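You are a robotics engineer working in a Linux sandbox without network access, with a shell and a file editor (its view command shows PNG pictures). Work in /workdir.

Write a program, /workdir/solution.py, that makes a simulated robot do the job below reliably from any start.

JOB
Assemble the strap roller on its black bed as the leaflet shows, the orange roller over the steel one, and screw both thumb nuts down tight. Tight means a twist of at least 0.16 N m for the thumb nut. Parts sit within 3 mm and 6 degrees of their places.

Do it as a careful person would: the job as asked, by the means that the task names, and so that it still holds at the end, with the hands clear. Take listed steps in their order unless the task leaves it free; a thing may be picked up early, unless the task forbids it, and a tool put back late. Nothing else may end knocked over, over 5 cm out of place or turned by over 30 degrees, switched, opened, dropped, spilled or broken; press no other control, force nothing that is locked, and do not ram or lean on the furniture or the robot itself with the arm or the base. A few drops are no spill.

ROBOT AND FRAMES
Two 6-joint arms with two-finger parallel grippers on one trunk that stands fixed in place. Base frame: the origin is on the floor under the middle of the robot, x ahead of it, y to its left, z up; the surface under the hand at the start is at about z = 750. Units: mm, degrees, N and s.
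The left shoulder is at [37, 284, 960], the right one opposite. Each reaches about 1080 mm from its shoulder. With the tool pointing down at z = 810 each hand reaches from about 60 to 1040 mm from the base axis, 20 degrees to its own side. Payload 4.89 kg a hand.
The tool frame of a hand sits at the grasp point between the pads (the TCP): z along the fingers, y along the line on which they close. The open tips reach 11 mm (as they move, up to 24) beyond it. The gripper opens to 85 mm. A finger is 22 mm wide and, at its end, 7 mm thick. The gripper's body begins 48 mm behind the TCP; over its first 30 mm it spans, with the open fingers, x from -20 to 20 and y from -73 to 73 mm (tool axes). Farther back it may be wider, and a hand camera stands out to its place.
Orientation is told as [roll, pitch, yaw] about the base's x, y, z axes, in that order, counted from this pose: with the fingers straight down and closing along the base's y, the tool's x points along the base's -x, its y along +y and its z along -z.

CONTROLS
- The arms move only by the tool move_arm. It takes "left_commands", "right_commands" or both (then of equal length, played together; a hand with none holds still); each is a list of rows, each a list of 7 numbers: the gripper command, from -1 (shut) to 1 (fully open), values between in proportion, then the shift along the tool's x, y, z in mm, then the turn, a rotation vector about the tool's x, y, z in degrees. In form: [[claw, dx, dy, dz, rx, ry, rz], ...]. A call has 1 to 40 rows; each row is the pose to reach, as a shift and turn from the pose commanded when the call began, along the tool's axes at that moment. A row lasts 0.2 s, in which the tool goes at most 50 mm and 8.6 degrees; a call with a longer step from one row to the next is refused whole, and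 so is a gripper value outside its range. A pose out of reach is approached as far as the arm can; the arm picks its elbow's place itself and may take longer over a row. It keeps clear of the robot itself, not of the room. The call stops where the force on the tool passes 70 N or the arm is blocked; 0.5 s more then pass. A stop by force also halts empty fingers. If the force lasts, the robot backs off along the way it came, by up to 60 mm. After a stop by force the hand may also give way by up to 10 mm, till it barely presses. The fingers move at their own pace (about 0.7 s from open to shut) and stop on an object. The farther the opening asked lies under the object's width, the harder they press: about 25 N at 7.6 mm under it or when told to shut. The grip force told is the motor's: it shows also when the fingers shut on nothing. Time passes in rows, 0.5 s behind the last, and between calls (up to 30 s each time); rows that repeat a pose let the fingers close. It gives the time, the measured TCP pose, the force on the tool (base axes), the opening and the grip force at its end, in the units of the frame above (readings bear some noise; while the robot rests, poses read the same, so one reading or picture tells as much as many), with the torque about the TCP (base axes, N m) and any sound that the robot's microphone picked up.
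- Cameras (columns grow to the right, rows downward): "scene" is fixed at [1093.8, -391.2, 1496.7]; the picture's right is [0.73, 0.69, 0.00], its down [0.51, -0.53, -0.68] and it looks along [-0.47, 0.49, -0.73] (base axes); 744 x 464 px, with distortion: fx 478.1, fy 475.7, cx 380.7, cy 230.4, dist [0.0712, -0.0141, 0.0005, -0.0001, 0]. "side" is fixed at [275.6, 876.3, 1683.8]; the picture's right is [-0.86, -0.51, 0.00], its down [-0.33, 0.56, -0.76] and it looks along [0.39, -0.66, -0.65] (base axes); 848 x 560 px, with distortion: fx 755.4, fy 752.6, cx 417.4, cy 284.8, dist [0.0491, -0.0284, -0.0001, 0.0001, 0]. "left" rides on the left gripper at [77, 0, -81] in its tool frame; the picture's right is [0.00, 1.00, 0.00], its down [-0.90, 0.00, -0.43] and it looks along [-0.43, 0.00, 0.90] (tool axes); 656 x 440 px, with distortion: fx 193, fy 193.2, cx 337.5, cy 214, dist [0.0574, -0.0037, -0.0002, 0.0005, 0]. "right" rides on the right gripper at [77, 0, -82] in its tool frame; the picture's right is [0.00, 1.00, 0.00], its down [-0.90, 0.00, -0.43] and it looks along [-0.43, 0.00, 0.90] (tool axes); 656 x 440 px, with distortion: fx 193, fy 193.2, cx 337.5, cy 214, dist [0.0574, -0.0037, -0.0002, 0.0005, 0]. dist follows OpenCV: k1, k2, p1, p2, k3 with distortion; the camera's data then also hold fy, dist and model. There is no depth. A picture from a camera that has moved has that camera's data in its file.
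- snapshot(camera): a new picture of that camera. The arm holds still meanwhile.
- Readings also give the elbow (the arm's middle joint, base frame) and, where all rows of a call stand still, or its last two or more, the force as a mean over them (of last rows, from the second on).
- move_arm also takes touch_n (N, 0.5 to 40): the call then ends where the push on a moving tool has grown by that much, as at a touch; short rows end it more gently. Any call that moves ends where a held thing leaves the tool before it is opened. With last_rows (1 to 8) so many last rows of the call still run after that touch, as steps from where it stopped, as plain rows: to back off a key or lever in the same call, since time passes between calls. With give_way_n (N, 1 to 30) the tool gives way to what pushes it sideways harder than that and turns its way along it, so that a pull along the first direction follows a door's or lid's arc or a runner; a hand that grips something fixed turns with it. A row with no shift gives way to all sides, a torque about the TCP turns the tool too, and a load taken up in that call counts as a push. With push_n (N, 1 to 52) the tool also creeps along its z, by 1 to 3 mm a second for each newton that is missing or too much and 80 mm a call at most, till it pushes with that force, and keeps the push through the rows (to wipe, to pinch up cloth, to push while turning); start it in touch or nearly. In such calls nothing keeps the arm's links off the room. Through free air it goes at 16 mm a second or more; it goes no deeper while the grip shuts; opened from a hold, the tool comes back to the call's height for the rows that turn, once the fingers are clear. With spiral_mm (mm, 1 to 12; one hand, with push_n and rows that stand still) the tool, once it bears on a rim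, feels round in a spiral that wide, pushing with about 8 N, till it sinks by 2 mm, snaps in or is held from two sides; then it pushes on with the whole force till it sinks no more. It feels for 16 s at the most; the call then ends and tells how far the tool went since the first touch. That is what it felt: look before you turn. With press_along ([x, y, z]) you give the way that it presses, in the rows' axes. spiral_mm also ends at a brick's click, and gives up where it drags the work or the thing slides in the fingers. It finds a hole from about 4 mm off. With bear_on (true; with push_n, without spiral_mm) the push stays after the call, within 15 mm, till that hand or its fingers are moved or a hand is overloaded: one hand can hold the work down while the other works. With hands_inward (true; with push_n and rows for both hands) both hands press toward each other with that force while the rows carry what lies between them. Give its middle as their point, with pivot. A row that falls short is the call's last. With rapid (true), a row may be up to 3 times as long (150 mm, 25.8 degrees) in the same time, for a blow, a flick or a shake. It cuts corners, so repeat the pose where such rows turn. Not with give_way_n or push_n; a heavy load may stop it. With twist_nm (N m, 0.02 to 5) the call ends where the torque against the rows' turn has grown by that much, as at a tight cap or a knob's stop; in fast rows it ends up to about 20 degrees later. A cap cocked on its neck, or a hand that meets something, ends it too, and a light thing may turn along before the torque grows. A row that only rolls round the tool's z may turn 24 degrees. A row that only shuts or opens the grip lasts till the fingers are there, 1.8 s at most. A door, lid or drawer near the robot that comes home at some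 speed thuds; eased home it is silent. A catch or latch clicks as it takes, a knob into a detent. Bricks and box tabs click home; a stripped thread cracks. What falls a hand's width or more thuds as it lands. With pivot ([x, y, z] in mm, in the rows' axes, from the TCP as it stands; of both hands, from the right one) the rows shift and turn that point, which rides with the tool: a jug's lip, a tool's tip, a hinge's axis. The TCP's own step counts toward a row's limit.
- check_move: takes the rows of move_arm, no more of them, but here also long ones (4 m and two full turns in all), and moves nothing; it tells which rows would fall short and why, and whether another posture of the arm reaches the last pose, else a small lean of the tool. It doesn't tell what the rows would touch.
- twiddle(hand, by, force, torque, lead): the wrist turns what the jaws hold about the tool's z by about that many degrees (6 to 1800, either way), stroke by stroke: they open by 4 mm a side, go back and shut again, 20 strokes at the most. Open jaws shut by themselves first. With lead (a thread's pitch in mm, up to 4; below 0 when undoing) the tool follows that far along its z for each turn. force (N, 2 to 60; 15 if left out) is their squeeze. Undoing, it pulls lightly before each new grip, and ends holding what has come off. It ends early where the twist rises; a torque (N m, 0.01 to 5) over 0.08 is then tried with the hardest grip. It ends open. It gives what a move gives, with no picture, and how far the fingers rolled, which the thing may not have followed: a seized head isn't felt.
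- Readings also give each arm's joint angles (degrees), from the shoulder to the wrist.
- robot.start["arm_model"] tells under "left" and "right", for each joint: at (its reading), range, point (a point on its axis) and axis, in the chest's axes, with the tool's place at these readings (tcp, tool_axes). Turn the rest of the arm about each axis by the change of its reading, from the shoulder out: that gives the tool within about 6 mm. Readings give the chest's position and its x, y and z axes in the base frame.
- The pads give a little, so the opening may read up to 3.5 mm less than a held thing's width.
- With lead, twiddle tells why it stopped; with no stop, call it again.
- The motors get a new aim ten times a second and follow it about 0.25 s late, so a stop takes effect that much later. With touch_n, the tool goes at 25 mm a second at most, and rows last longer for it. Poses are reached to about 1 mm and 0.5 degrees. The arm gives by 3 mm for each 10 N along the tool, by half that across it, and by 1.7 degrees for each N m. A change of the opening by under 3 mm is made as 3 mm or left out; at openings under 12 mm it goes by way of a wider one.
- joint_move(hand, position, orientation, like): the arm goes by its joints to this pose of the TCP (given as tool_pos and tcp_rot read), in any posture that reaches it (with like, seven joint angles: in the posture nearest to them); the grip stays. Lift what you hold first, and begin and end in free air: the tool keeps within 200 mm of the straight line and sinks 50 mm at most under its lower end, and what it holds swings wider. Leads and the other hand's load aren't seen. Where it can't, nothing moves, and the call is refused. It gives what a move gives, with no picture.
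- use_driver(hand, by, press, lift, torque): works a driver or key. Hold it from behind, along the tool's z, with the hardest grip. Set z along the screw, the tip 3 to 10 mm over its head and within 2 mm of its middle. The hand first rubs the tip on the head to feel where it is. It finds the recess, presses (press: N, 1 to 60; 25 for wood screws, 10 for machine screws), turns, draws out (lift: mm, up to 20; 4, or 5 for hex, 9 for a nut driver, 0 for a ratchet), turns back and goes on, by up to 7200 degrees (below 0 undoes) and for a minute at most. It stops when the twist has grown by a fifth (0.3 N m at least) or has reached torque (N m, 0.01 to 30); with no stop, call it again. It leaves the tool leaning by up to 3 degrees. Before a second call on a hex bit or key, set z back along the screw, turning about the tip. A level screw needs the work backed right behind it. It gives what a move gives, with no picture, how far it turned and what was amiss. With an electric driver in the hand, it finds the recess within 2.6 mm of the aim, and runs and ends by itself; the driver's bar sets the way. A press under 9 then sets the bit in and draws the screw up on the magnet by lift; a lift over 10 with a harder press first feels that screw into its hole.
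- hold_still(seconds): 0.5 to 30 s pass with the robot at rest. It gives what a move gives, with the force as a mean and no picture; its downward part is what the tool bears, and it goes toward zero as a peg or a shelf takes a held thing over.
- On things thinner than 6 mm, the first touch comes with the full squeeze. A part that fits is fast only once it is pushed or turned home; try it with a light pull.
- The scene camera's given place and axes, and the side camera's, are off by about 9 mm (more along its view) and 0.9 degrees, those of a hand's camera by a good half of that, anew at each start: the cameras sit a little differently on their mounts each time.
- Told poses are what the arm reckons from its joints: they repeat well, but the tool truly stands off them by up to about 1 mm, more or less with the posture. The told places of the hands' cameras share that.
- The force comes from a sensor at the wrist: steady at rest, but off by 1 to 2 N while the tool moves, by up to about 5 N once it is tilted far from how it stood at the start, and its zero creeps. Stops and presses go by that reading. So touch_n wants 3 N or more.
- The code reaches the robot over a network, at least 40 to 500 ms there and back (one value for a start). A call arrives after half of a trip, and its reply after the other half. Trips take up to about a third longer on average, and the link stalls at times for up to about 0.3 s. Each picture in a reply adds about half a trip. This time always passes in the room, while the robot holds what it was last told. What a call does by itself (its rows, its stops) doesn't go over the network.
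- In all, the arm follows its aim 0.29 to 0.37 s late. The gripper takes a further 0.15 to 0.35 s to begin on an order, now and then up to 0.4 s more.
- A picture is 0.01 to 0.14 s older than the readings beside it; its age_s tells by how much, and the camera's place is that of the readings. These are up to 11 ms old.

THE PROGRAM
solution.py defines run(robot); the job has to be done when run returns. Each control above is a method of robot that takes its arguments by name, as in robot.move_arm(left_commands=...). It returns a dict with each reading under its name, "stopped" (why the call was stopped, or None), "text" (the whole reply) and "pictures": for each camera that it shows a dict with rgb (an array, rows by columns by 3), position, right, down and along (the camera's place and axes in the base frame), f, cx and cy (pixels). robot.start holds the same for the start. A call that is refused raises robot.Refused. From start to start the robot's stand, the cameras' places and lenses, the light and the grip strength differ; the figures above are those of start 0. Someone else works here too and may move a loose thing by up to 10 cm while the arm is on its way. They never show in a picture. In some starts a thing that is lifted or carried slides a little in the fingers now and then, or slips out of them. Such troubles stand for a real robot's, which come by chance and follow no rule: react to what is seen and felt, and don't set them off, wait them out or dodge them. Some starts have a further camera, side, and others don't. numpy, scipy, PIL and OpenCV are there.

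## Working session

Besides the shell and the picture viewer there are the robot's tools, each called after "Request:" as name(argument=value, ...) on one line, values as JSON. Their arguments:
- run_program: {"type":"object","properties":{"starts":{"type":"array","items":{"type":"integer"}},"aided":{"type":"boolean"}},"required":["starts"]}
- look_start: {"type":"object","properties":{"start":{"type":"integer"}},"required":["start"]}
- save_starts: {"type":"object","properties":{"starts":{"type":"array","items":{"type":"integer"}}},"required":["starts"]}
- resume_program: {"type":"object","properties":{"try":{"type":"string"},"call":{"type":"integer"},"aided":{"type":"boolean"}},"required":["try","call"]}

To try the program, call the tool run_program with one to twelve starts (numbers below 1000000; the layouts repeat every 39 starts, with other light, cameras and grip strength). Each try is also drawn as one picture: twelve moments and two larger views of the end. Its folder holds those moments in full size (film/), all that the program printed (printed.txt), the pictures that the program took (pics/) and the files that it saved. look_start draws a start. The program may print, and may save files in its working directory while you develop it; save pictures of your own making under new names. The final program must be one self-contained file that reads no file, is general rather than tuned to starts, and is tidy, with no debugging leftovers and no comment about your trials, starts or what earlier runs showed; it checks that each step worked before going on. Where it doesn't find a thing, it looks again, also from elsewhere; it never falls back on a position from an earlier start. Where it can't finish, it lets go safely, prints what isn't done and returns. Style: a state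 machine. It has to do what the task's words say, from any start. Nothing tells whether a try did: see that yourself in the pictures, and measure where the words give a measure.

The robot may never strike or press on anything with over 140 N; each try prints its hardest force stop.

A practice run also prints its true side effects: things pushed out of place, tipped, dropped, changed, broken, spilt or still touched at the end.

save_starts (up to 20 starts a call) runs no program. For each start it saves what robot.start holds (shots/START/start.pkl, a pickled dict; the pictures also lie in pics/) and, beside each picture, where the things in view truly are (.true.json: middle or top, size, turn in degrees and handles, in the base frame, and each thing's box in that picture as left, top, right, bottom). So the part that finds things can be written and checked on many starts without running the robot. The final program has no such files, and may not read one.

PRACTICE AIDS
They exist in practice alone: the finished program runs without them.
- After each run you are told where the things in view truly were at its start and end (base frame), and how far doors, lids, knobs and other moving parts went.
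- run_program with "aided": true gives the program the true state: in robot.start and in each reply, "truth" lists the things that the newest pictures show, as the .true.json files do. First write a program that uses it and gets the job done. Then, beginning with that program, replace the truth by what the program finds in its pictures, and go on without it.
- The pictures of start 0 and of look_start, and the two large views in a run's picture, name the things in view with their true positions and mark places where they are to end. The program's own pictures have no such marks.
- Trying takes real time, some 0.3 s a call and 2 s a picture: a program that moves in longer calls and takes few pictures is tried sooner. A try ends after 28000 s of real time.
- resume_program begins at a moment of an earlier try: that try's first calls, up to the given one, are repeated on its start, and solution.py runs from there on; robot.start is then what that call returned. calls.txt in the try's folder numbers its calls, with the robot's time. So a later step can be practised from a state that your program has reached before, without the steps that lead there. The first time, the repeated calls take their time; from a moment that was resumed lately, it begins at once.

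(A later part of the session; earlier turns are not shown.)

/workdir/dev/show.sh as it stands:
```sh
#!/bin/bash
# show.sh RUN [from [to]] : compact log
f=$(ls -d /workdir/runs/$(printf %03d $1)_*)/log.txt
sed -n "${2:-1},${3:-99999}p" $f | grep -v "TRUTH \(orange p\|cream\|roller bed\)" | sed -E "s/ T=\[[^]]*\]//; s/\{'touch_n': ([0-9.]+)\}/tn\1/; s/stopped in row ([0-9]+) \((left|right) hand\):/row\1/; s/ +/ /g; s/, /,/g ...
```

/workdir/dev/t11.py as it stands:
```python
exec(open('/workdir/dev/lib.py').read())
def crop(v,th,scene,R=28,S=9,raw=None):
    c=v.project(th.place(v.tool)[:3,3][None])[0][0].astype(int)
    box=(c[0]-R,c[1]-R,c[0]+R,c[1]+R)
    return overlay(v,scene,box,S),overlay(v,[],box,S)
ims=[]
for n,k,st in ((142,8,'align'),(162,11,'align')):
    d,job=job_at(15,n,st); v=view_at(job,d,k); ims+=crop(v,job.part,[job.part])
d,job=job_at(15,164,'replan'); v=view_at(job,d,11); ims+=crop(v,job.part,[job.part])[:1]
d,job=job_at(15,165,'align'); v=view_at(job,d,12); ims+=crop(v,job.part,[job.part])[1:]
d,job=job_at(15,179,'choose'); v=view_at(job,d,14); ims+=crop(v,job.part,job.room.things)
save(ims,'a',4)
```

View /workdir/start0/pics/000_side.png

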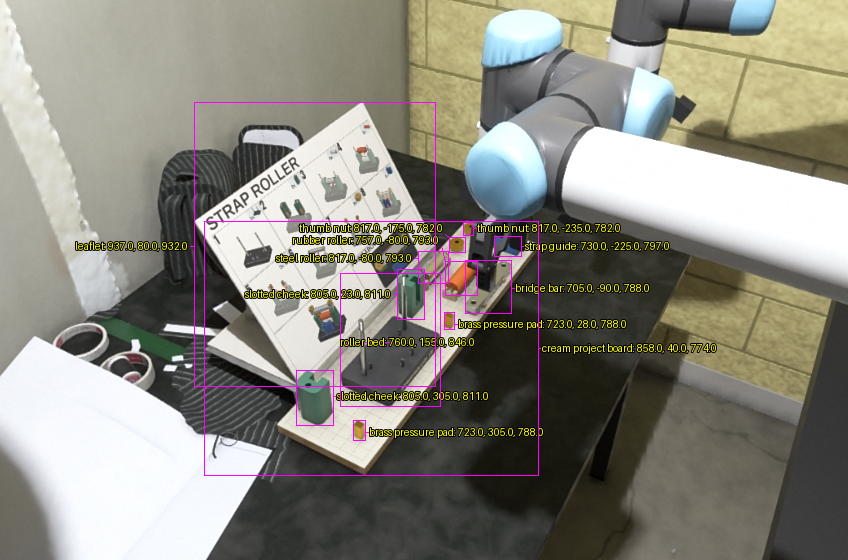

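```bash
cd /workdir && mkdir -p v && python3 dev/t11.py && dev/show.sh 15 | tail -130 | cut -c1-190
```

```text
 TRUTH slotted cheek (772.0,1.0,836.0) -89.0 0
 TRUTH brass pressure pad (773.0,11.0,880.0) -91.0 37
 TRUTH steel roller (773.0,56.0,825.0) -180.0 90
 TRUTH rubber roller (773.0,56.0,855.0) 175.0 90
 TRUTH bridge bar (773.0,54.0,898.0) -90.0 3
 best bed of 1 ev=0.66 [760.18 55.43 774.1 -0.03 0.02 -0.21] d=[ 0.16 0.06 -0.25 -0.01 -0.01 -0.11]
 best bridge of 1 ev=0.79 [773. 55.49 899.81 178.56 0.01 -1.13] d=[-0.02 1.01 1.52 -1.13 -0.1 -0.67]
 TROUBLE Trouble('the part is not in its seat')
bridge bar: the part is not in its seat
== recover [bridge bar] #206 t=422.4
 #207 t=423.9 move l n=2 p=[776.3,53.3,967.0] r=[0.3,-0.2,-88.4] F=[0.0,-0.9,0.0] o=38.1 
 #208 t=425.8 move l n=6 p=[776.0,53.6,1022.1] r=[0.3,-0.2,-88.4] F=[-0.3,-0.6,-0.6] o=38.1 
== choose [bridge bar] #208 t=425.8
 PLAN bridge bar right w24.0 cost 0.6 lean 2 0 seat=True target [772.23 55.44 896.09 0.03 0.04 179.79] 0.1s
== approach [bridge bar] #208 t=425.8
 #209 t=429.7 move l n=15 p=[430.6,380.1,1101.7] r=[-0.2,0.2,-0.1] F=[0.5,-0.6,0.3] o=38.1 
 #210 t=433.7 move r n=16 p=[774.4,57.1,968.8] r=[0.7,1.5,90.0] F=[-0.4,-0.4,0.3] o=39.7 
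 #212 pic 34 right [774.4,57.4,969.6] [-0.4,-0.2,0.1]
 best bridge of 1 ev=0.77 [772.81 55. 899.8 178.56 0.2 -1.13] d=[-0.19 -0.49 -0.01 0.01 0. 0.12]
 #213 t=435.9 move r n=1 p=[774.2,56.1,969.8] r=[0.7,1.5,89.9] F=[-0.6,-0.3,-0.2] o=39.7 
== make_room [bridge bar] #213 t=435.9
== grasp [bridge bar] #213 t=435.9
 #214 t=439.4 move r n=14 tn5.0 p=[773.9,54.9,914.4] r=[0.7,1.5,89.9] F=[0.0,-0.5,0.2] o=39.7 
 #215 t=441.0 move r n=2 p=[773.6,54.9,914.5] r=[0.7,1.5,89.9] F=[-0.2,-0.2,0.6] o=24.0 
 #216 t=442.7 move r n=5 p=[773.7,54.9,947.2] r=[0.7,1.5,89.9] F=[0.3,-0.3,-1.5] o=24.0 
== carry [bridge bar] #216 t=442.7
 #217 t=444.4 move r n=5 p=[773.0,95.4,954.9] r=[0.1,-0.1,89.9] F=[-0.2,-0.5,-0.8] o=24.0 
== align [bridge bar] #217 t=444.4
 #219 pic 35 right [773.3,95.1,955.0] [-0.3,-0.2,-0.8]
 TRUTH bridge bar (773.0,95.0,939.0) -90.0 1
 best bridge of 1 ev=0.73 [ 0.11 0.35 15.22 -127.08 -127.43 -0.03] d=[0.6 0.35 0.52 0.06 0.07 0.4 ]
 best bridge of 4 ev=0.77 [ 0.29 0.47 16.62 -126.66 -126.9 1.05] d=[0.78 0.47 1.92 0.05 1.04 0.34]
 best bed of 1 ev=0.62 [760.14 55.12 774.14 0.03 0.02 -0.13] d=[-0.04 -0.31 0.04 0.06 0. 0.09]
 #220 t=447.9 move r n=6 p=[773.5,54.8,943.9] r=[0.0,-0.8,89.9] F=[0.1,-0.3,-0.7] o=24.0 
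 #221 t=448.8 move r n=1 p=[773.5,55.0,944.0] r=[0.0,-0.8,89.9] F=[-0.3,-0.3,-0.7] o=24.0 
 #222 t=449.9 move r n=2 p=[772.5,55.2,944.8] r=[-0.1,-1.3,89.9] F=[-0.3,0.2,-1.3] o=24.0 
 settled err [-0.2 0.21 0.02 0.29 -0.15 -0.07]
== lower [bridge bar] #222 t=449.9
 #223 t=452.1 move r n=7 tn5.0 p=[772.5,55.2,935.3] r=[-0.1,-1.3,89.9] F=[0.0,0.1,-0.8] o=24.0 
 #224 t=453.2 move r n=2 tn5.0 p=[773.0,54.8,927.6] r=[-0.1,-1.3,89.9] F=[0.2,-0.3,-1.0] o=24.0 
 #225 t=456.1 move r n=12 tn5.0 p=[773.1,55.0,916.4] r=[-0.1,-1.1,89.9] F=[0.4,-0.4,0.7] o=24.0 row11 TOUCH
 height 3.62 off [ 0.45 0.03 3.62 0.09 -0.15 -0.07]
== lower [bridge bar] #225 t=456.1
 #226 t=457.6 move r n=5 tn5.0 p=[773.2,54.6,916.1] r=[-0.2,-0.8,90.0] F=[0.3,-0.2,0.6] o=24.0 row4 TOUCH
 height 3.32 off [ 0.58 -0.45 3.32 -0.21 -0.25 0.03]
== feel [bridge bar] #226 t=457.6
 #227 t=465.1 move r n=2 {'push_n': 9.0,'spiral_mm': 2.0,'press_along': [0.01,0.0,1.0]} p=[772.0,56.2,914.3] r=[-0.2,1.1,90.0] F=[0.2,-1.5,0.7] o=24.0 row2 it sank and bears again,or is held
 TEXT spin: [240.0,-110.0] | the right tool went since the first touch: [-0.8,1.9,-1.8] | row2 it sank and bears again,or is held from two sides; the commanded pose is now the measured one
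 #228 t=466.1 move r n=1 p=[772.8,55.6,915.7] r=[-0.2,-0.8,90.0] F=[0.4,-0.1,-0.4] o=24.0 
 height 2.92 off [ 0.18 0.55 2.92 -0.21 -0.25 0.03]
== lower [bridge bar] #228 t=466.1
 #229 t=467.5 move r n=4 tn5.0 p=[772.7,55.2,915.2] r=[-0.2,-0.8,90.1] F=[0.5,-0.2,0.7] o=24.0 row4 TOUCH
 height 2.42 off [ 0.08 0.15 2.42 -0.21 -0.25 0.13]
== feel [bridge bar] #229 t=467.5
 #230 t=484.9 move r n=2 {'push_n': 9.0,'spiral_mm': 3.0,'press_along': [0.01,0.0,1.0]} p=[771.3,55.2,913.2] r=[-1.8,-1.9,90.0] F=[0.2,-6.9,5.4] o=24.0 
 TEXT spin: [240.0,-110.0] | the right tool went since the first touch: [-1.4,0.3,-1.7]
 #231 t=485.8 move r n=1 p=[772.0,55.6,913.2] r=[-0.2,-1.2,89.7] F=[-1.1,-6.0,5.8] o=24.0 
 height 0.42 off [-0.62 0.66 0.42 0.19 -0.25 -0.27]
== lower [bridge bar] #231 t=485.8
 #232 t=487.4 move r n=3 tn5.0 p=[772.0,55.6,913.3] r=[-0.3,-1.3,89.8] F=[0.8,-3.2,1.4] o=24.0 row3 TOUCH
 height 0.52 off [-0.59 0.69 0.52 0.29 -0.35 -0.18]
== release [bridge bar] #232 t=487.4
 #233 t=488.9 move r n=2 p=[771.3,57.6,913.5] r=[0.4,-0.9,89.8] F=[-0.3,-0.8,0.2] o=33.9 
 #234 t=490.9 move r n=6 p=[771.7,56.2,967.8] r=[0.4,-0.9,89.8] F=[-0.4,-0.8,-0.6] o=33.9 
== check [bridge bar] #234 t=490.9
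 #236 pic 36 right [771.6,56.4,967.8] [-0.4,-0.5,-0.5]
 TRUTH brass pressure pad (773.0,98.0,876.0) -90.0 0
 TRUTH slotted cheek (773.0,1.0,836.0) -89.0 0
 best bed of 1 ev=0.69 [760.07 54.55 774.25 -0. 0.02 -0.17] d=[-0.08 -0.55 0.1 -0.03 -0.01 -0.04]
 best bridge of 1 ev=0.77 [ 772.42 54.75 896.08 0.19 -1.82 -179.89] d=[ 0.81 -0.94 -0.59 -1.49 0.2 0.41]
 CHECK bridge bar off [ 0.23 0.2 -0.07 -0.08 0. 0.08] seated True
== choose [bridge bar] #236 t=491.9
 PLAN left thumb nut right w29.0 cost 4.3 lean 3 3 seat=True target [772.31 115.51 910.75 -0.01 0.02 -60.17] 0.2s
== approach [left thumb nut] #236 t=491.9
 #237 t=495.9 move r n=14 p=[813.9,-276.4,858.6] r=[0.1,-3.1,13.9] F=[-0.6,-0.1,0.7] o=45.1 
 #239 pic 37 right [814.0,-276.3,858.7] [-0.5,0.0,0.5]
 best nut of 1 ev=0.75 [ 817.2 -274.82 782.52 0.01 0.02 13.52] d=[ 0.06 0.68 -0.02 0. -0.01 -0.22]
 #240 t=498.1 move r n=1 p=[814.0,-275.3,858.8] r=[0.1,-3.1,13.9] F=[-0.2,-0.2,0.0] o=45.1 
== make_room [left thumb nut] #240 t=498.1
== grasp [left thumb nut] #240 t=498.1
 #241 t=501.6 move r n=14 tn5.0 p=[816.6,-275.0,803.7] r=[0.1,-3.1,13.9] F=[-0.6,0.0,0.5] o=45.1 
 #242 t=503.3 move r n=2 p=[816.6,-275.0,803.7] r=[0.1,-3.1,13.7] F=[-0.5,0.0,0.6] o=0.0 
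 TROUBLE Trouble('the fingers did not close on the part')
left thumb nut: the fingers did not close on the part
== recover [left thumb nut] #242 t=503.3
 #243 t=505.1 move r n=2 p=[816.6,-275.0,803.7] r=[0.1,-3.1,13.7] F=[-0.5,0.3,0.3] o=32.8 
 #244 t=507.0 move r n=6 p=[814.3,-275.6,858.6] r=[0.1,-3.1,13.7] F=[0.0,0.0,-0.7] o=32.8 
== choose [left thumb nut] #244 t=507.0
 PLAN left thumb nut right w29.0 cost 4.3 lean 3 3 seat=True target [772.31 115.51 910.75 -0.01 0.02 -60.17] 0.2s
== approach [left thumb nut] #244 t=507.0
 #245 t=508.5 move r n=1 p=[814.3,-275.6,858.6] r=[0.1,-3.1,13.7] F=[0.1,0.1,-0.5] o=44.8 
 #247 pic 38 right [814.3,-275.6,858.6] [-0.1,0.0,-0.5]
 TRUTH thumb nut (758.0,-275.0,782.0) -90.0 0
 best nut of 1 ev=0.12 [ 819.09 -277.09 782.51 -0.01 0.02 -77.61] d=[ 1.89 -2.26 -0.01 0. 0. -1.13]
== choose [left thumb nut] #247 t=509.6
== search [left thumb nut] #247 t=509.6
 #248 t=513.1 move r n=13 p=[800.9,-276.8,932.6] r=[0.2,-0.1,-35.0] F=[0.0,0.1,-0.2] o=84.8 
 #250 pic 39 right [800.9,-276.7,932.6] [-0.2,-0.1,0.0]
 #251 t=517.5 move r n=12 p=[801.6,-274.4,932.4] r=[0.0,-0.1,35.1] F=[-0.6,-0.1,0.3] o=84.8 
 #253 pic 40 right [801.6,-274.3,932.4] [-0.6,-0.1,0.4]
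 best nut of 6 ev=0.75 [ 757.94 -275.21 782.59 -0.01 0.02 12.64] 
== choose [left thumb nut] #253 t=518.5
 PLAN left thumb nut right w29.0 cost 4.7 lean 3 3 seat=True target [772.31 115.51 910.75 -0.01 0.02 -60.17] 0.2s
== approach [left thumb nut] #253 t=518.5
 #254 t=522.1 move r n=9 p=[756.8,-278.8,860.4] r=[-0.1,-3.1,72.8] F=[-0.5,-0.4,0.4] o=44.8 
 #256 pic 41 right [756.8,-278.6,860.3] [-0.5,-0.5,0.8]
 best nut of 1 ev=0.79 [ 757.58 -275.04 782.59 -0.01 0.02 13.56] d=[-0.36 0.17 0. 0. 0. 0.92]
 #257 t=524.2 move r n=1 p=[756.8,-278.7,860.4] r=[-0.1,-3.0,73.6] F=[-0.3,-0.3,0.7] o=44.8 
== make_room [left thumb nut] #257 t=524.2
== grasp [left thumb nut] #257 t=524.2
 #258 t=527.8 move r n=14 tn5.0 p=[756.8,-275.8,804.7] r=[0.0,-3.0,73.6] F=[-0.4,0.2,0.7] o=44.8 
 #259 t=529.5 move r n=2 p=[756.8,-275.9,804.9] r=[0.0,-3.0,73.6] F=[-0.6,0.0,1.0] o=27.5 
 #260 t=531.0 move r n=4 p=[757.1,-276.0,830.2] r=[-0.1,-3.0,73.6] F=[-0.4,0.0,-1.1] o=27.5 
== carry [left thumb nut] #260 t=531.0
 #261 t=536.7 move r n=24 p=[781.5,116.4,964.9] r=[-0.1,-2.9,29.6] F=[-0.4,-0.4,-0.3] o=27.5 
== align [left thumb nut] #261 t=536.7
 #263 pic 42 right [781.6,116.3,964.8] [-0.3,-0.2,-0.2]
 TRUTH thumb nut (782.0,117.0,942.0) -129.0 0
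 best nut of 1 ev=0.75 [ -0.26 0.39 22.36 125.78 -126.02 -3.04] d=[-0.38 0.39 0.03 0.04 -0.27 -0.15]
 best nut of 4 ev=0.75 [ -0.79 0.38 22.99 126.14 -126.36 -2.5 ] d=[-0.91 0.38 0.66 0.13 -0.87 -0.15]
 best bed of 1 ev=0.62 [760.25 55.4 774.95 0.01 0.2 -0.11] d=[0.17 0.86 0.69 0.01 0.18 0.07]
 #264 t=539.6 move r n=3 p=[772.3,115.3,953.6] r=[0.3,-2.5,29.6] F=[-0.1,-0.2,-0.5] o=27.5 
 #265 t=540.5 move r n=1 p=[772.4,115.3,953.3] r=[0.3,-2.5,29.6] F=[-0.6,0.0,-0.1] o=27.5 
 #266 t=541.7 move r n=2 p=[772.3,115.3,954.0] r=[0.0,-2.8,30.1] F=[-0.1,0.1,-0.4] o=27.5 
 settled err [ 0.42 -0.13 0.15 -0. -0.29 0.25]
== lower [left thumb nut] #266 t=541.7
 #267 t=543.8 move r n=7 tn5.0 p=[772.0,115.7,945.3] r=[0.0,-2.8,30.1] F=[-0.5,-0.3,0.2] o=27.5 
 height 11.45 off [ 0.23 0.27 11.45 -0. -0.29 0.25]
== screw [left thumb nut] #267 t=543.8
 height 11.45 off [ 0.23 0.27 11.45 -0. -0.29 0.25]
```

View /workdir/v/a.png

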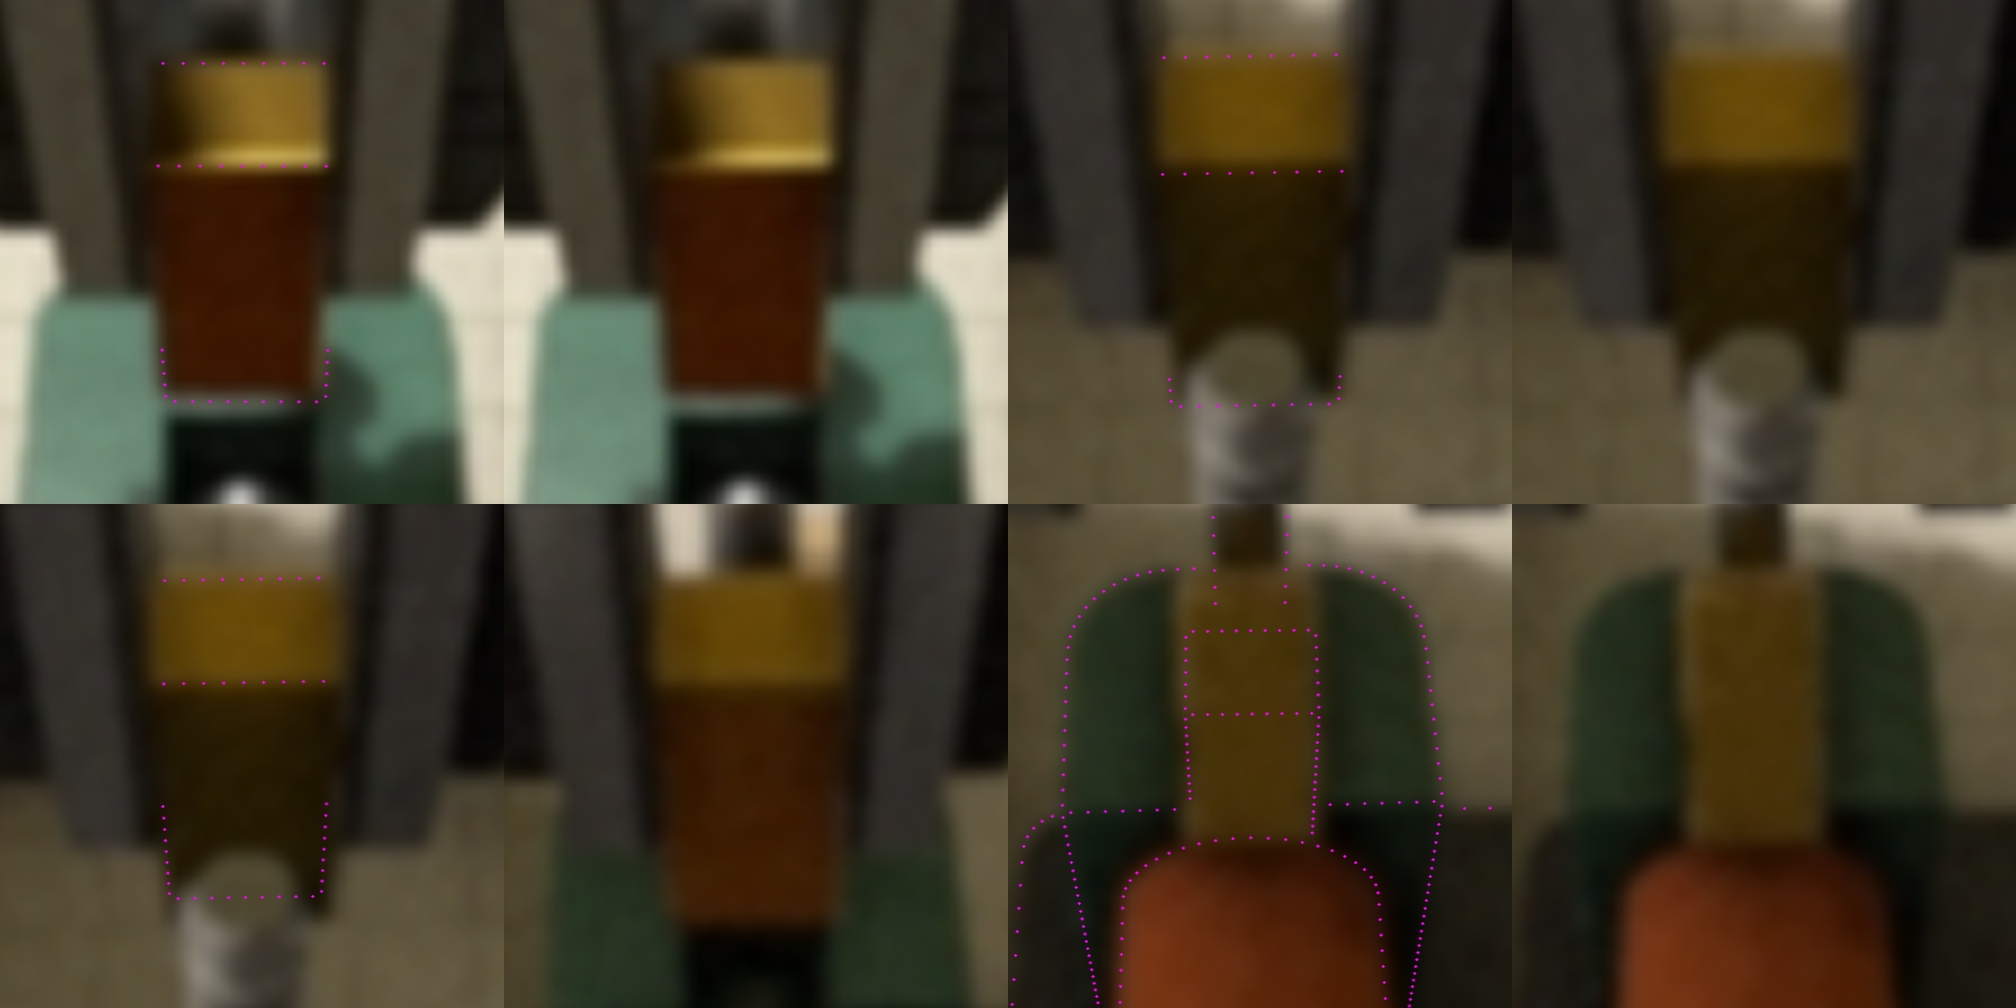

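```bash
cd /workdir && dev/show.sh 15 | head -175 | cut -c1-175
```

```text
== choose [right cheek] #91 t=0
 PLAN steel roller right w30.0 cost 6.5 lean 18 3 seat=True target [772.11 55.54 824.86 0.07 -0.03 179.99] 3.1s
== approach [steel roller] #91 t=0
 #92 t=205.7 move l n=17 p=[429.2,379.7,1098.8] r=[-0.2,-0.2,-0.1] F=[-0.3,-1.0,0.4] o=51.5 
 #93 t=209.7 move r n=16 p=[795.7,-185.1,859.1] r=[-17.9,-2.8,90.5] F=[-0.4,-0.3,0.4] o=34.7 
 #95 pic 17 right [795.9,-185.4,859.2] [-0.4,0.0,0.3]
 TRUTH slotted cheek (772.0,109.0,836.0) 90.0 0
 TRUTH brass pressure pad (723.0,205.0,788.0) -90.0 0
 TRUTH slotted cheek (772.0,2.0,836.0) -89.0 0
 TRUTH brass pressure pad (723.0,-72.0,788.0) -90.0 0
 TRUTH steel roller (817.0,-180.0,793.0) -163.0 90
 TRUTH rubber roller (757.0,-180.0,793.0) -163.0 90
 TRUTH bridge bar (705.0,-190.0,788.0) -90.0 0
 TRUTH strap guide (730.0,-325.0,798.0) 0.0 0
 TRUTH thumb nut (817.0,-275.0,782.0) -90.0 0
 TRUTH thumb nut (817.0,-335.0,782.0) -90.0 0
 TRUTH leaflet (937.0,-20.0,932.0) -90.0 0
 best steel of 1 ev=0.67 [ 816.77 -181.03 792.62 0.06 0.08 -179.66] d=[-0.88 -0.59 0.23 0.01 0. 0.65]
 #96 t=211.8 move r n=1 p=[794.8,-185.2,861.0] r=[-17.9,-2.8,91.0] F=[-0.2,0.1,-0.1] o=34.7 
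== make_room [steel roller] #96 t=211.8
 #97 t=215.0 move r n=12 tn5.0 p=[808.8,-182.5,818.6] r=[-17.9,-2.8,91.0] F=[-0.4,-0.2,0.4] o=34.7 
 #98 t=216.5 move r n=2 p=[808.8,-182.5,818.6] r=[-17.9,-2.8,91.0] F=[-0.6,0.0,0.3] o=46.7 
 #99 t=218.6 move r n=7 p=[809.0,-182.5,817.8] r=[-17.9,-2.8,91.0] F=[0.3,0.1,0.1] o=46.7 
 #100 t=220.1 move r n=2 p=[809.0,-182.5,817.8] r=[-17.9,-2.8,91.0] F=[0.3,0.3,0.1] o=34.7 
== grasp [steel roller] #100 t=220.1
 #101 t=221.5 move r n=3 tn5.0 p=[811.8,-182.6,808.7] r=[-17.9,-2.8,91.0] F=[-0.1,0.2,0.3] o=34.7 
 #102 t=223.0 move r n=2 p=[811.9,-181.8,808.8] r=[-17.9,-2.8,91.0] F=[0.1,0.9,0.3] o=30.1 
 #103 t=224.5 move r n=4 p=[811.8,-182.6,833.1] r=[-17.9,-2.8,91.0] F=[0.1,0.1,-3.7] o=30.1 
== carry [steel roller] #103 t=224.5
 #104 t=229.7 move r n=22 p=[772.5,54.5,921.3] r=[0.0,-3.1,90.1] F=[0.0,0.0,-3.0] o=30.1 
== align [steel roller] #104 t=229.7
 #106 pic 18 right [772.5,54.5,920.9] [-0.1,0.1,-3.0]
 TRUTH steel roller (772.0,56.0,904.0) 180.0 90
 TRUTH leaflet (939.0,-19.0,932.0) -89.0 0
 best steel of 1 ev=0.66 [ -0.81 0.3 17.04 -126.18 -126.57 1.6 ] d=[-0.91 0.3 0.13 0.02 -1.2 0.39]
 best steel of 4 ev=0.67 [ -1.05 0.31 17.35 -126.28 -126.65 1.23] d=[-1.15 0.31 0.44 0.1 -1.45 0.38]
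 best bed of 1 ev=0.75 [759.88 54.77 774.27 -0.01 0.02 0.07] d=[-0.32 -0.37 0.39 -0.03 -0.02 0.07]
 #107 t=232.3 move r n=2 p=[773.0,53.5,910.1] r=[0.5,-1.7,90.1] F=[0.0,-0.5,-3.2] o=30.1 
 #108 t=233.3 move r n=1 p=[772.9,53.6,909.8] r=[0.5,-1.7,90.1] F=[0.2,-0.3,-3.1] o=30.1 
 #109 t=234.4 move r n=2 p=[772.1,54.0,909.4] r=[0.0,-1.5,90.1] F=[-0.4,-0.3,-3.7] o=30.1 
 settled err [-0.07 0.06 0.11 -0.11 -0.19 -0.06]
== lower [steel roller] #109 t=234.4
 #110 t=238.1 move r n=15 tn5.0 p=[772.3,54.3,887.1] r=[0.0,-1.5,90.1] F=[-0.7,0.0,-3.2] o=30.1 
 #111 t=240.1 move r n=6 tn5.0 p=[772.4,53.8,857.3] r=[0.0,-1.5,90.1] F=[-0.4,0.1,-3.3] o=30.1 
 #112 t=243.1 move r n=13 tn5.0 p=[772.2,53.9,842.8] r=[0.0,-1.6,90.1] F=[-0.6,-0.4,-2.4] o=30.1 row12 TOUCH
 height 0.5 off [ 0.09 -0.04 0.5 -0.01 -0.19 -0.06]
== release [steel roller] #112 t=243.1
 #113 t=244.6 move r n=2 p=[772.3,53.9,842.8] r=[0.0,-1.6,90.1] F=[-0.5,-0.1,0.0] o=40.3 
 #114 t=246.5 move r n=6 p=[772.0,52.8,897.7] r=[0.0,-1.6,90.1] F=[-0.8,-0.2,0.0] o=40.3 
== check [steel roller] #114 t=246.5
 #116 pic 19 right [772.1,52.9,897.5] [-0.8,-0.3,0.0]
 TRUTH steel roller (772.0,55.0,825.0) 180.0 90
 best bed of 1 ev=0.75 [759.64 54.62 773.33 -0.15 0.07 -0.15] d=[-0.12 -0.21 -0.96 -0.14 0.05 -0.13]
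 best steel of 1 ev=0.77 [ 771.72 54.62 825.02 0.26 -1.01 -179.84] d=[-0.18 -0.56 -0.77 -0.62 -0. 0.24]
 CHECK steel roller off [-0.03 -0.06 -0.02 -0.01 0. 0.27] seated True
== choose [steel roller] #116 t=247.6
 PLAN orange roller right w30.0 cost 0.8 lean 0 0 seat=True target [771.76 55.19 854.31 0.11 0.24 179.85] 0.1s
== approach [orange roller] #116 t=247.6
 #117 t=252.0 move r n=12 p=[757.3,-180.1,860.3] r=[0.2,-0.1,89.7] F=[-0.2,0.2,0.1] o=46.4 
 #119 pic 20 right [757.3,-180.1,860.4] [-0.4,0.3,0.1]
 best rubber of 1 ev=0.70 [ 756.53 -180.95 792.66 -0.13 0.05 -0.04] d=[-0.67 -0.96 0.11 0.03 -0. 0.09]
 #120 t=255.1 move r n=1 p=[757.1,-181.3,860.3] r=[0.2,-0.1,89.7] F=[-0.2,0.2,0.0] o=46.4 
== make_room [orange roller] #120 t=255.1
== grasp [orange roller] #120 t=255.1
 #121 t=258.6 move r n=14 tn5.0 p=[756.5,-181.1,806.1] r=[0.2,-0.1,89.7] F=[-0.4,-0.1,0.2] o=46.4 
 #122 t=260.1 move r n=2 p=[756.5,-181.1,806.1] r=[0.2,-0.1,89.7] F=[-0.1,-0.3,0.5] o=30.1 
 #123 t=261.7 move r n=4 p=[756.3,-181.2,830.7] r=[0.2,-0.1,89.7] F=[0.0,-0.3,-2.2] o=30.1 
== carry [orange roller] #123 t=261.7
 #124 t=267.1 move r n=23 p=[772.5,54.8,916.7] r=[0.2,-0.1,89.7] F=[-0.2,-0.1,-1.4] o=30.1 
== align [orange roller] #124 t=267.1
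 #126 pic 21 right [772.5,54.7,916.8] [-0.3,0.1,-1.3]
 best rubber of 1 ev=0.68 [ -0.66 0.43 13.42 127.22 126.85 0.92] d=[-0.54 0.43 -0.02 0.02 -0.89 0.09]
 best rubber of 4 ev=0.69 [ -0.78 0.44 13.56 127.17 126.8 1.19] d=[-0.66 0.44 0.12 0.09 -1.06 0.09]
 best bed of 1 ev=0.75 [759.76 54.95 774.1 0.07 0.04 -0.05] d=[ 0.12 0.32 0.77 0.22 -0.03 0.1 ]
 #127 t=269.7 move r n=2 p=[772.3,54.5,905.0] r=[0.3,0.4,89.7] F=[-0.3,-0.2,-0.8] o=30.1 
 #128 t=270.6 move r n=1 p=[772.4,54.5,905.3] r=[0.3,0.4,89.7] F=[-0.1,-0.3,-1.2] o=30.1 
 settled err [ 0.05 -0.25 -0.23 0.18 0.08 -0.01]
== lower [orange roller] #128 t=270.6
 #129 t=274.4 move r n=15 tn5.0 p=[772.4,54.6,883.3] r=[0.3,0.4,89.7] F=[-1.1,-0.5,-0.8] o=30.1 
 #130 t=277.5 move r n=12 tn5.0 p=[772.4,54.7,868.3] r=[0.3,0.1,89.7] F=[-1.3,0.0,2.8] o=30.1 
 height -0.23 off [ 0.03 0.06 -0.23 0.48 0.08 -0.01]
== release [orange roller] #130 t=277.5
 #131 t=279.7 move r n=2 p=[772.4,54.6,868.2] r=[0.3,-0.1,89.7] F=[-0.3,-0.2,0.1] o=40.0 
 #132 t=281.6 move r n=6 p=[772.6,54.7,920.4] r=[0.4,0.4,89.7] F=[-0.2,0.0,-0.7] o=40.0 
== check [orange roller] #132 t=281.6
 #134 pic 22 right [772.6,54.7,920.3] [-0.2,-0.1,-0.8]
 TRUTH rubber roller (772.0,56.0,855.0) 169.0 90
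 best bed of 1 ev=0.73 [759.52 55.11 772.98 -0.04 0.05 -0.28] d=[-0.21 -0.04 -1.13 -0.12 0.01 -0.15]
 best rubber of 1 ev=0.77 [771.79 55.29 854.67 0.16 -0.19 179.96] d=[-0.12 -0.05 -0.21 -0.43 -0.02 0.1 ]
 CHECK orange roller off [0.1 0.2 0.06 0.04 0. 0.21] seated True
== choose [orange roller] #134 t=282.7
 PLAN left pressure pad right w14.0 cost 2.4 lean 7 7 seat=True target [771.52 98.43 874.94 0.08 0.07 179.72] 0.8s
== approach [left pressure pad] #134 t=282.7
 #135 t=286.9 move r n=12 p=[723.8,195.4,869.8] r=[-0.2,-7.2,88.2] F=[0.3,0.1,0.3] o=30.1 
 #137 pic 23 right [723.8,195.3,870.0] [0.2,0.0,0.2]
 best pad of 1 ev=0.73 [723.03 204.44 788.08 -0.03 0.02 -1.37] d=[-0.26 -0.9 0.02 0. -0. 0.16]
 #138 t=289.0 move r n=1 p=[723.4,194.3,869.9] r=[-0.2,-7.2,88.8] F=[0.4,0.1,0.1] o=30.1 
== make_room [left pressure pad] #138 t=289.0
== grasp [left pressure pad] #138 t=289.0
 #139 t=292.5 move r n=14 tn5.0 p=[723.9,201.9,815.5] r=[-0.2,-7.2,88.7] F=[0.0,0.2,0.5] o=30.1 
 #140 t=294.1 move r n=2 p=[723.9,201.9,815.5] r=[-0.2,-7.2,88.7] F=[0.0,0.2,0.8] o=14.1 
 #141 t=295.6 move r n=4 p=[723.9,202.0,840.5] r=[-0.2,-7.2,88.7] F=[0.3,-0.2,-0.9] o=14.1 
== carry [left pressure pad] #141 t=295.6
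 #142 t=300.0 move r n=18 p=[771.7,96.0,929.8] r=[-0.3,-7.3,89.7] F=[0.1,0.2,0.1] o=14.1 
== align [left pressure pad] #142 t=300.0
 #144 pic 24 right [771.7,96.0,929.8] [0.3,0.2,0.1]
 TRUTH brass pressure pad (772.0,99.0,902.0) -90.0 0
 best pad of 1 ev=0.70 [ 0.76 0.58 27.57 -123.65 -123.97 7.78] d=[-0.18 0.58 0.06 -0.03 -0.29 0.09]
 best pad of 4 ev=0.59 [ 0.81 0.57 27.66 -123.45 -123.8 8.29] d=[-0.13 0.57 0.15 -0.1 0.12 0.11]
 best bed of 1 ev=0.74 [759.46 54.79 773.97 0.04 0.01 -0.3 ] d=[-0.06 -0.32 0.99 0.08 -0.04 -0.02]
 #145 t=302.6 move r n=2 p=[772.5,95.0,918.4] r=[-0.5,-6.9,89.8] F=[0.0,-0.1,0.1] o=14.1 
 #146 t=303.5 move r n=1 p=[772.6,94.9,918.4] r=[-0.4,-6.9,89.8] F=[-0.1,-0.1,0.1] o=14.1 
 #147 t=304.7 move r n=2 p=[771.6,95.0,918.3] r=[-0.4,-6.9,89.8] F=[-0.3,0.1,0.0] o=14.1 
 settled err [-0.32 0.3 -0.2 -0.08 -0.16 -0.1 ]
== lower [left pressure pad] #147 t=304.7
 #148 t=306.8 move r n=7 tn5.0 p=[771.4,94.6,909.0] r=[-0.4,-6.9,89.8] F=[-0.1,0.0,0.3] o=14.1 
 #149 t=308.9 move r n=6 tn5.0 p=[771.7,94.4,903.6] r=[-0.4,-6.9,89.8] F=[0.1,-0.4,1.5] o=14.1 row6 TOUCH
 height 0.1 off [-0.14 -0.34 0.1 -0.08 -0.16 -0.1 ]
== release [left pressure pad] #149 t=308.9
 #150 t=310.5 move r n=2 p=[771.7,94.4,903.6] r=[-0.4,-6.9,89.8] F=[0.2,0.0,0.8] o=24.0 
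 #151 t=312.4 move r n=6 p=[771.1,87.5,957.7] r=[-0.4,-6.9,89.8] F=[-0.1,0.0,-0.2] o=24.0 
== check [left pressure pad] #151 t=312.4
 #153 pic 25 right [771.0,87.6,957.7] [0.0,-0.3,-0.1]
 TRUTH brass pressure pad (771.0,97.0,876.0) -90.0 0
 best bed of 1 ev=0.76 [759.69 54.78 773.67 0.03 0.05 -0.2 ] d=[ 0.23 -0.03 -0.33 -0.02 0.04 0.09]
 best pad of 1 ev=0.70 [771.56 96.62 875.8 -0.07 0.43 179.75] d=[ 0.24 -0.33 -0.33 -0.23 0.1 0.13]
 CHECK left pressure pad off [-0.11 -0.31 -0.06 0.01 -0.01 0.05] seated True
== choose [left pressure pad] #153 t=313.5
 PLAN right pressure pad left w14.0 cost 2.0 lean 3 3 seat=True target [772.08 11.9 875.64 0.08 -0.04 179.8 ] 0.7s
== approach [right pressure pad] #153 t=313.5
 #154 t=318.6 move r n=17 p=[429.3,-379.4,1099.4] r=[0.1,-0.1,-0.2] F=[-0.1,0.4,-0.2] o=24.0 
 #155 t=322.7 move l n=17 p=[721.5,-69.7,867.3] r=[0.1,-3.2,-90.0] F=[0.3,-0.7,-0.7] o=29.6 
 #157 pic 26 left [721.5,-69.8,867.6] [0.2,-0.7,-0.4]
 best pad of 1 ev=0.61 [722.46 -71.68 788.14 -0.01 -0.02 1.52] d=[-0.5 0.32 0.01 0. 0. 1.62]
 #158 t=324.9 move l n=1 p=[722.1,-67.9,867.5] r=[0.2,-3.2,-88.9] F=[0.1,-0.9,0.3] o=29.6 
== make_room [right pressure pad] #158 t=324.9
== grasp [right pressure pad] #158 t=324.9
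 #159 t=328.4 move l n=14 tn5.0 p=[722.1,-70.8,813.1] r=[0.1,-3.2,-89.0] F=[0.2,-0.5,0.0] o=29.6 
 #160 t=330.2 move l n=2 p=[722.0,-70.9,813.3] r=[0.2,-3.2,-89.0] F=[0.1,-0.4,0.5] o=14.1 
 #161 t=331.7 move l n=4 p=[722.3,-70.7,838.6] r=[0.2,-3.2,-89.0] F=[0.1,-0.6,-0.9] o=14.1 
== carry [right pressure pad] #161 t=331.7
 #162 t=335.5 move l n=15 p=[772.0,-27.6,927.8] r=[0.0,-2.7,-90.5] F=[0.0,-0.9,-0.2] o=14.1 
== align [right pressure pad] #162 t=335.5
 #164 pic 27 left [772.0,-27.5,927.8] [0.2,-0.8,-0.1]
 TRUTH brass pressure pad (772.0,97.0,876.0) -90.0 0
 TRUTH brass pressure pad (772.0,-29.0,902.0) -91.0 1
 best pad of 1 ev=0.63 [ 0.23 0.04 25.29 124.57 -125.73 -4.91] d=[-0.39 0.04 0.12 0. 1.13 -0.02]
 best pad of 4 ev=0.71 [ -9.26 0.07 36.34 124.9 -126.04 -3.94] d=[-9.88 0.07 11.18 -0.15 0.38 -0. ]
== replan [right pressure pad] #164 t=336.6
 PLAN right pressure pad left w14 cost 0.4 lean 3 4 seat=True target [772.08 11.9 875.64 0.08 -0.04 179.8 ] 0.2s
== carry [right pressure pad] #164 t=336.6
 #165 t=340.2 move l n=12 p=[772.9,23.0,939.3] r=[0.0,-3.2,-91.0] F=[-0.3,-0.5,-0.2] o=14.1 
== align [right pressure pad] #165 t=340.2
 #167 pic 28 left [772.9,23.0,939.4] [-0.3,-0.5,-0.4]
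 TRUTH brass pressure pad (773.0,22.0,914.0) -91.0 0
 best pad of 1 ev=0.51 [ -8.9 0.04 36.06 124.62 -125.72 -4.58] d=[ 0.36 -0.03 -0.29 0.01 0.59 0.01]
 best pad of 4 ev=0.65 [ -4.9 -0.06 32.15 123.01 -124.05 -7.81] d=[ 4.36 -0.13 -4.19 -0.01 3.67 0.04]
== replan [right pressure pad] #167 t=341.3
 PLAN right pressure pad left w14 cost 0.5 lean 3 7 seat=True target [772.08 11.9 875.64 0.08 -0.04 179.8 ] 0.2s
== carry [right pressure pad] #167 t=341.3
 #168 t=344.3 move l n=9 p=[772.8,20.4,934.9] r=[0.1,-6.9,-91.0] F=[-0.2,-0.8,-0.2] o=14.1 
== align [right pressure pad] #168 t=344.3
 #170 pic 29 left [772.8,20.4,934.8] [-0.2,-0.8,-0.2]
 TRUTH brass pressure pad (772.0,17.0,910.0) -91.0 4
 best pad of 1 ev=0.54 [ -4.72 -0.17 31.95 123.01 -123.98 -7.87] d=[ 0.19 -0.11 -0.21 -0. 0.07 0.03]
 best pad of 4 ev=0.56 [ -2.68 -0.32 29.48 123.09 -123.85 -7.81] d=[ 2.22 -0.26 -2.68 -0.05 0.06 0.13]
 best bed of 1 ev=0.70 [760.04 55.75 774.32 -0.03 0.02 -0.27] d=[ 0.35 0.97 0.65 -0.05 -0.03 -0.07]
 #171 t=346.9 move l n=2 p=[773.0,21.1,923.6] r=[0.1,-7.0,-91.0] F=[0.2,-1.0,-0.2] o=14.1 
 #172 t=347.9 move l n=1 p=[773.0,21.1,923.7] r=[0.1,-6.9,-91.0] F=[0.1,-1.1,-0.4] o=14.1 
 #173 t=349.0 move l n=2 p=[772.2,21.7,922.3] r=[-0.1,-7.5,-90.5] F=[-0.2,-0.6,0.1] o=14.1 
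 settled err [-0.26 0.04 -0.15 -0.16 0.09 0.14]
== lower [right pressure pad] #173 t=349.0
 #174 t=351.1 move l n=7 tn5.0 p=[772.3,21.9,912.3] r=[0.0,-7.5,-90.5] F=[-0.7,-0.6,-0.4] o=14.1 
 #175 t=353.0 move l n=6 tn5.0 p=[772.6,21.8,909.3] r=[-0.1,-7.5,-90.5] F=[-0.5,-0.4,-0.3] o=14.1 row6 TOUCH
 height 1.88 off [ 0.11 0.05 1.88 -0.16 0.09 0.14]
```

```bash
cd /workdir && cat runs/017_start18/log.txt | grep -v TRUTH | cut -c1-330 | tail -70; cat runs/017_start18/printed.txt | tail -20
```

```text
    #281 t=570.1 move r n=13 {'twist_nm': 0.12} p=[772.1, 115.5, 938.5] r=[1.7, 1.9, -120.0] F=[-0.5, -1.8, 0.6] T=[-0.08, -0.14, 0.01] o=30.1 
    #282 t=571.7 move r n=2  p=[772.2, 116.0, 938.5] r=[1.4, 2.4, -120.0] F=[-0.2, -0.3, 0.4] T=[0.04, -0.01, 0.0] o=38.1 
    #283 t=575.0 move r n=13  p=[772.2, 116.0, 939.1] r=[-1.1, 2.2, -179.8] F=[0.0, -0.2, -0.3] T=[0.02, 0.01, 0.0] o=38.1 
    #284 t=576.5 move r n=2  p=[772.3, 115.4, 938.6] r=[-0.9, 2.2, -179.8] F=[-0.3, -2.3, 0.6] T=[-0.1, -0.08, -0.02] o=28.8 
    #285 t=579.9 move r n=13 {'twist_nm': 0.12} p=[772.0, 115.5, 937.6] r=[1.5, 2.3, -120.0] F=[1.3, -0.4, 0.3] T=[-0.08, 0.01, 0.03] o=27.5 
    #286 t=581.4 move r n=2  p=[772.0, 115.5, 937.6] r=[1.5, 2.3, -120.0] F=[0.1, -0.2, 0.0] T=[0.02, 0.03, 0.01] o=38.1 
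    #287 t=584.7 move r n=13  p=[772.2, 115.7, 937.5] r=[-1.1, 2.1, -180.0] F=[-0.3, 0.2, 0.4] T=[-0.03, -0.03, 0.0] o=38.1 
    #288 t=586.2 move r n=2  p=[772.1, 115.3, 937.7] r=[-1.0, 2.1, -179.9] F=[-0.1, -1.6, 0.4] T=[-0.09, 0.01, 0.03] o=29.6 
    #289 t=589.8 move r n=13 {'twist_nm': 0.12} p=[772.1, 115.8, 936.4] r=[1.3, 2.2, -120.0] F=[0.1, -0.5, 0.5] T=[0.02, 0.0, 0.02] o=27.5 
    #290 t=591.3 move r n=2  p=[772.1, 115.8, 936.4] r=[1.3, 2.2, -120.0] F=[-0.3, 0.1, 0.8] T=[-0.01, -0.02, -0.01] o=38.1 
    #291 t=594.6 move r n=13  p=[771.9, 116.0, 936.7] r=[-1.2, 2.3, -179.8] F=[-0.1, -0.1, 0.3] T=[0.01, 0.0, 0.0] o=38.1 
    #292 t=596.1 move r n=2  p=[771.9, 115.3, 936.7] r=[-1.0, 2.4, -179.8] F=[-0.8, -2.7, 0.3] T=[-0.04, -0.06, 0.01] o=29.6 
    #293 t=599.9 move r n=13 {'twist_nm': 0.12} p=[772.0, 115.6, 935.4] r=[1.4, 2.1, -119.9] F=[0.5, -0.4, -0.1] T=[0.04, -0.03, 0.03] o=28.8 
    #294 t=601.4 move r n=2  p=[772.0, 115.6, 935.4] r=[1.4, 2.1, -119.9] F=[-0.3, -0.4, 0.0] T=[0.06, -0.02, 0.0] o=38.1 
    #295 t=604.8 move r n=13  p=[772.0, 115.4, 935.8] r=[-1.3, 2.3, -179.8] F=[-0.5, -0.1, 0.5] T=[0.01, -0.05, 0.0] o=38.1 
    #296 t=606.5 move r n=2  p=[772.1, 115.2, 935.7] r=[-1.2, 2.2, -179.8] F=[-0.2, -1.3, 0.4] T=[-0.01, -0.05, 0.02] o=30.1 
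    #297 t=610.0 move r n=13 {'twist_nm': 0.12} p=[771.9, 115.4, 934.7] r=[1.5, 2.3, -120.0] F=[0.5, -1.1, 0.0] T=[-0.16, -0.35, 0.04] o=30.1 
    #298 t=611.5 move r n=2  p=[772.1, 115.9, 934.8] r=[1.3, 2.3, -120.1] F=[-0.3, -0.3, 0.3] T=[0.03, -0.04, -0.01] o=38.1 
    #299 t=614.8 move r n=13  p=[771.6, 115.8, 935.1] r=[-1.5, 2.2, -179.8] F=[-0.6, -0.5, -0.1] T=[0.06, -0.08, -0.01] o=38.1 
    #300 t=616.6 move r n=2  p=[771.8, 115.4, 935.4] r=[-1.2, 2.1, -179.9] F=[-2.0, -3.4, -0.3] T=[-0.04, -0.01, -0.05] o=29.1 
    #301 t=619.5 move r n=7 {'twist_nm': 0.12} p=[771.4, 115.2, 934.9] r=[-0.4, -2.4, 30.1] F=[-3.3, -4.0, 1.3] T=[0.05, 0.23, 0.03] o=27.5 
    #302 t=620.8 move r n=2  p=[772.5, 115.9, 934.5] r=[0.0, -2.7, 30.1] F=[-0.6, -0.6, 0.1] T=[0.06, -0.06, 0.0] o=38.1 
    #303 t=621.8 move r n=1  p=[772.5, 115.9, 934.6] r=[0.0, -2.7, 28.4] F=[-0.7, -1.0, 0.0] T=[0.13, -0.08, 0.01] o=38.1 
    #305 pic 19 right [772.6, 115.8, 934.7] [-0.6, -0.9, 0.0]
[ 0.13 -0.07  0.01] [-0.6 -0.9  0. ]
[([773.0, 55.0, 898.0], -90.0, 3), ([772.0, 116.0, 911.0], -82.0, 0), ([817.0, -335.0, 782.0], -90.0, 0), ([760.0, 55.0, 846.0], -90.0, 0)]
    #306 t=638.5 twid r n=0 {'by': 720, 'lead': 1.25, 'torque': 0.25} p=[772.4, 115.5, 934.6] r=[-0.5, -2.7, 34.9] F=[-0.6, -0.1, 0.0] T=[0.0, -0.08, 0.0] o=41.9 the twist at the wrist rose to the torque asked for
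      TEXT fingers rolled: 41.0 | strokes: 2 | stopped: the twist at the wrist rose to the torque asked for
clock: 638.5
left_tool_pos: [430.6, 380.0, 1101.5]
left_tcp_rot: [-0.1, 0.3, -0.2]
left_wrist_force: [-0.1, -0.7, -0.2]
left_mean force: [-0.24, -0.68, -0.25]
left_ft_torque: [0.1, 0.0, -0.01]
left_opening: 38.1
left_gripper_force: 0.1
left_joint angles: [-14.9, -19.5, 0.0, 111.9, 92.0, 90.0, -15.1]
left_elbow: [-75.9, 377.0, 1360.9]
right_tool_pos: [772.4, 115.5, 934.6]
right_tcp_rot: [-0.5, -2.7, 34.9]
right_wrist_force: [-0.6, -0.1, 0.0]
right_mean force: [-0.63, -0.07, 0.0]
right_ft_torque: [0.0, -0.08, 0.0]
right_opening: 41.9
right_gripper_force: 0.1
right_joint angles: [28.3, 62.8, 0.0, 24.8, 90.3, 90.2, -6.6]
right_elbow: [388.9, -234.0, 1155.2]
chest position: [0.0, 0.1, 959.9]
chest axes: [[1.0, 0.0, 0.0], [0.0, 1.0, 0.0], [0.0, 0.0, 1.0]]
fingers rolled: 41.0
strokes: 2
stopped: the twist at the wrist rose to the torque asked for
    #308 pic 20 right [772.4, 115.5, 934.6] [-0.6, -0.1, 0.0]
[ 0.01 -0.08  0.  ] [-0.6 -0.1  0. ]
[([773.0, 55.0, 898.0], -90.0, 3), ([773.0, 116.0, 911.0], -123.0, 0), ([817.0, -335.0, 782.0], -90.0, 0), ([760.0, 55.0, 846.0], -90.0, 0)]
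    #309 t=641.9 move r n=2  p=[772.4, 115.5, 934.7] r=[-0.5, -2.7, 34.9] F=[-0.9, 0.2, 0.3] T=[0.03, -0.07, 0.0] o=27.5 
[ 0.04 -0.05  0.  ]
    #311 t=644.1 move r n=21 {'twist_nm': 0.1} p=[772.4, 115.5, 934.7] r=[-0.5, -2.7, 34.7] F=[-0.2, -0.3, 0.5] T=[0.06, -0.04, -0.03] o=27.5 stopped in row 3 (right hand): the torque grew by the amount asked
after [ 0.04 -0.04 -0.04] 6.360315920948888
    #313 t=646.3 move r n=21 {'twist_nm': 0.1} p=[772.4, 115.5, 934.7] r=[-0.5, -2.7, 34.5] F=[0.0, -0.5, 0.5] T=[0.02, 0.0, -0.02] o=27.5 stopped in row 3 (right hand): the torque grew by the amount asked
after [ 0.03 -0.06 -0.03] 6.157886979035297
    #315 t=648.5 move r n=21 {'twist_nm': 0.1} p=[772.4, 115.5, 934.7] r=[-0.4, -2.7, 34.3] F=[-0.9, 0.1, 0.1] T=[-0.01, -0.12, -0.03] o=27.5 stopped in row 3 (right hand): the torque grew by the amount asked
after [-0.02 -0.06 -0.03] 5.983074844210129
    #318 pic 21 right [772.4, 115.5, 934.7] [-1.5, 0.0, 0.5]
[ 0.08 -0.06 -0.04] [-1.5  0.   0.5]
[([773.0, 55.0, 898.0], -90.0, 3), ([773.0, 116.0, 911.0], -123.0, 0), ([817.0, -335.0, 782.0], -90.0, 0), ([760.0, 55.0, 846.0], -90.0, 0)]
    #319 t=652.3 move r n=2  p=[772.3, 115.5, 934.6] r=[-0.4, -2.7, 34.4] F=[-0.7, -0.4, 0.0] T=[0.05, -0.09, -0.01] o=38.1 
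    #321 pic 22 right [772.3, 115.5, 934.6] [-0.5, -0.2, -0.1]
[ 0.03 -0.06  0.  ] [-0.5 -0.2 -0.1]
[([773.0, 55.0, 898.0], -90.0, 3), ([773.0, 116.0, 911.0], -123.0, 0), ([817.0, -335.0, 782.0], -90.0, 0), ([760.0, 55.0, 846.0], -90.0, 0)]
```

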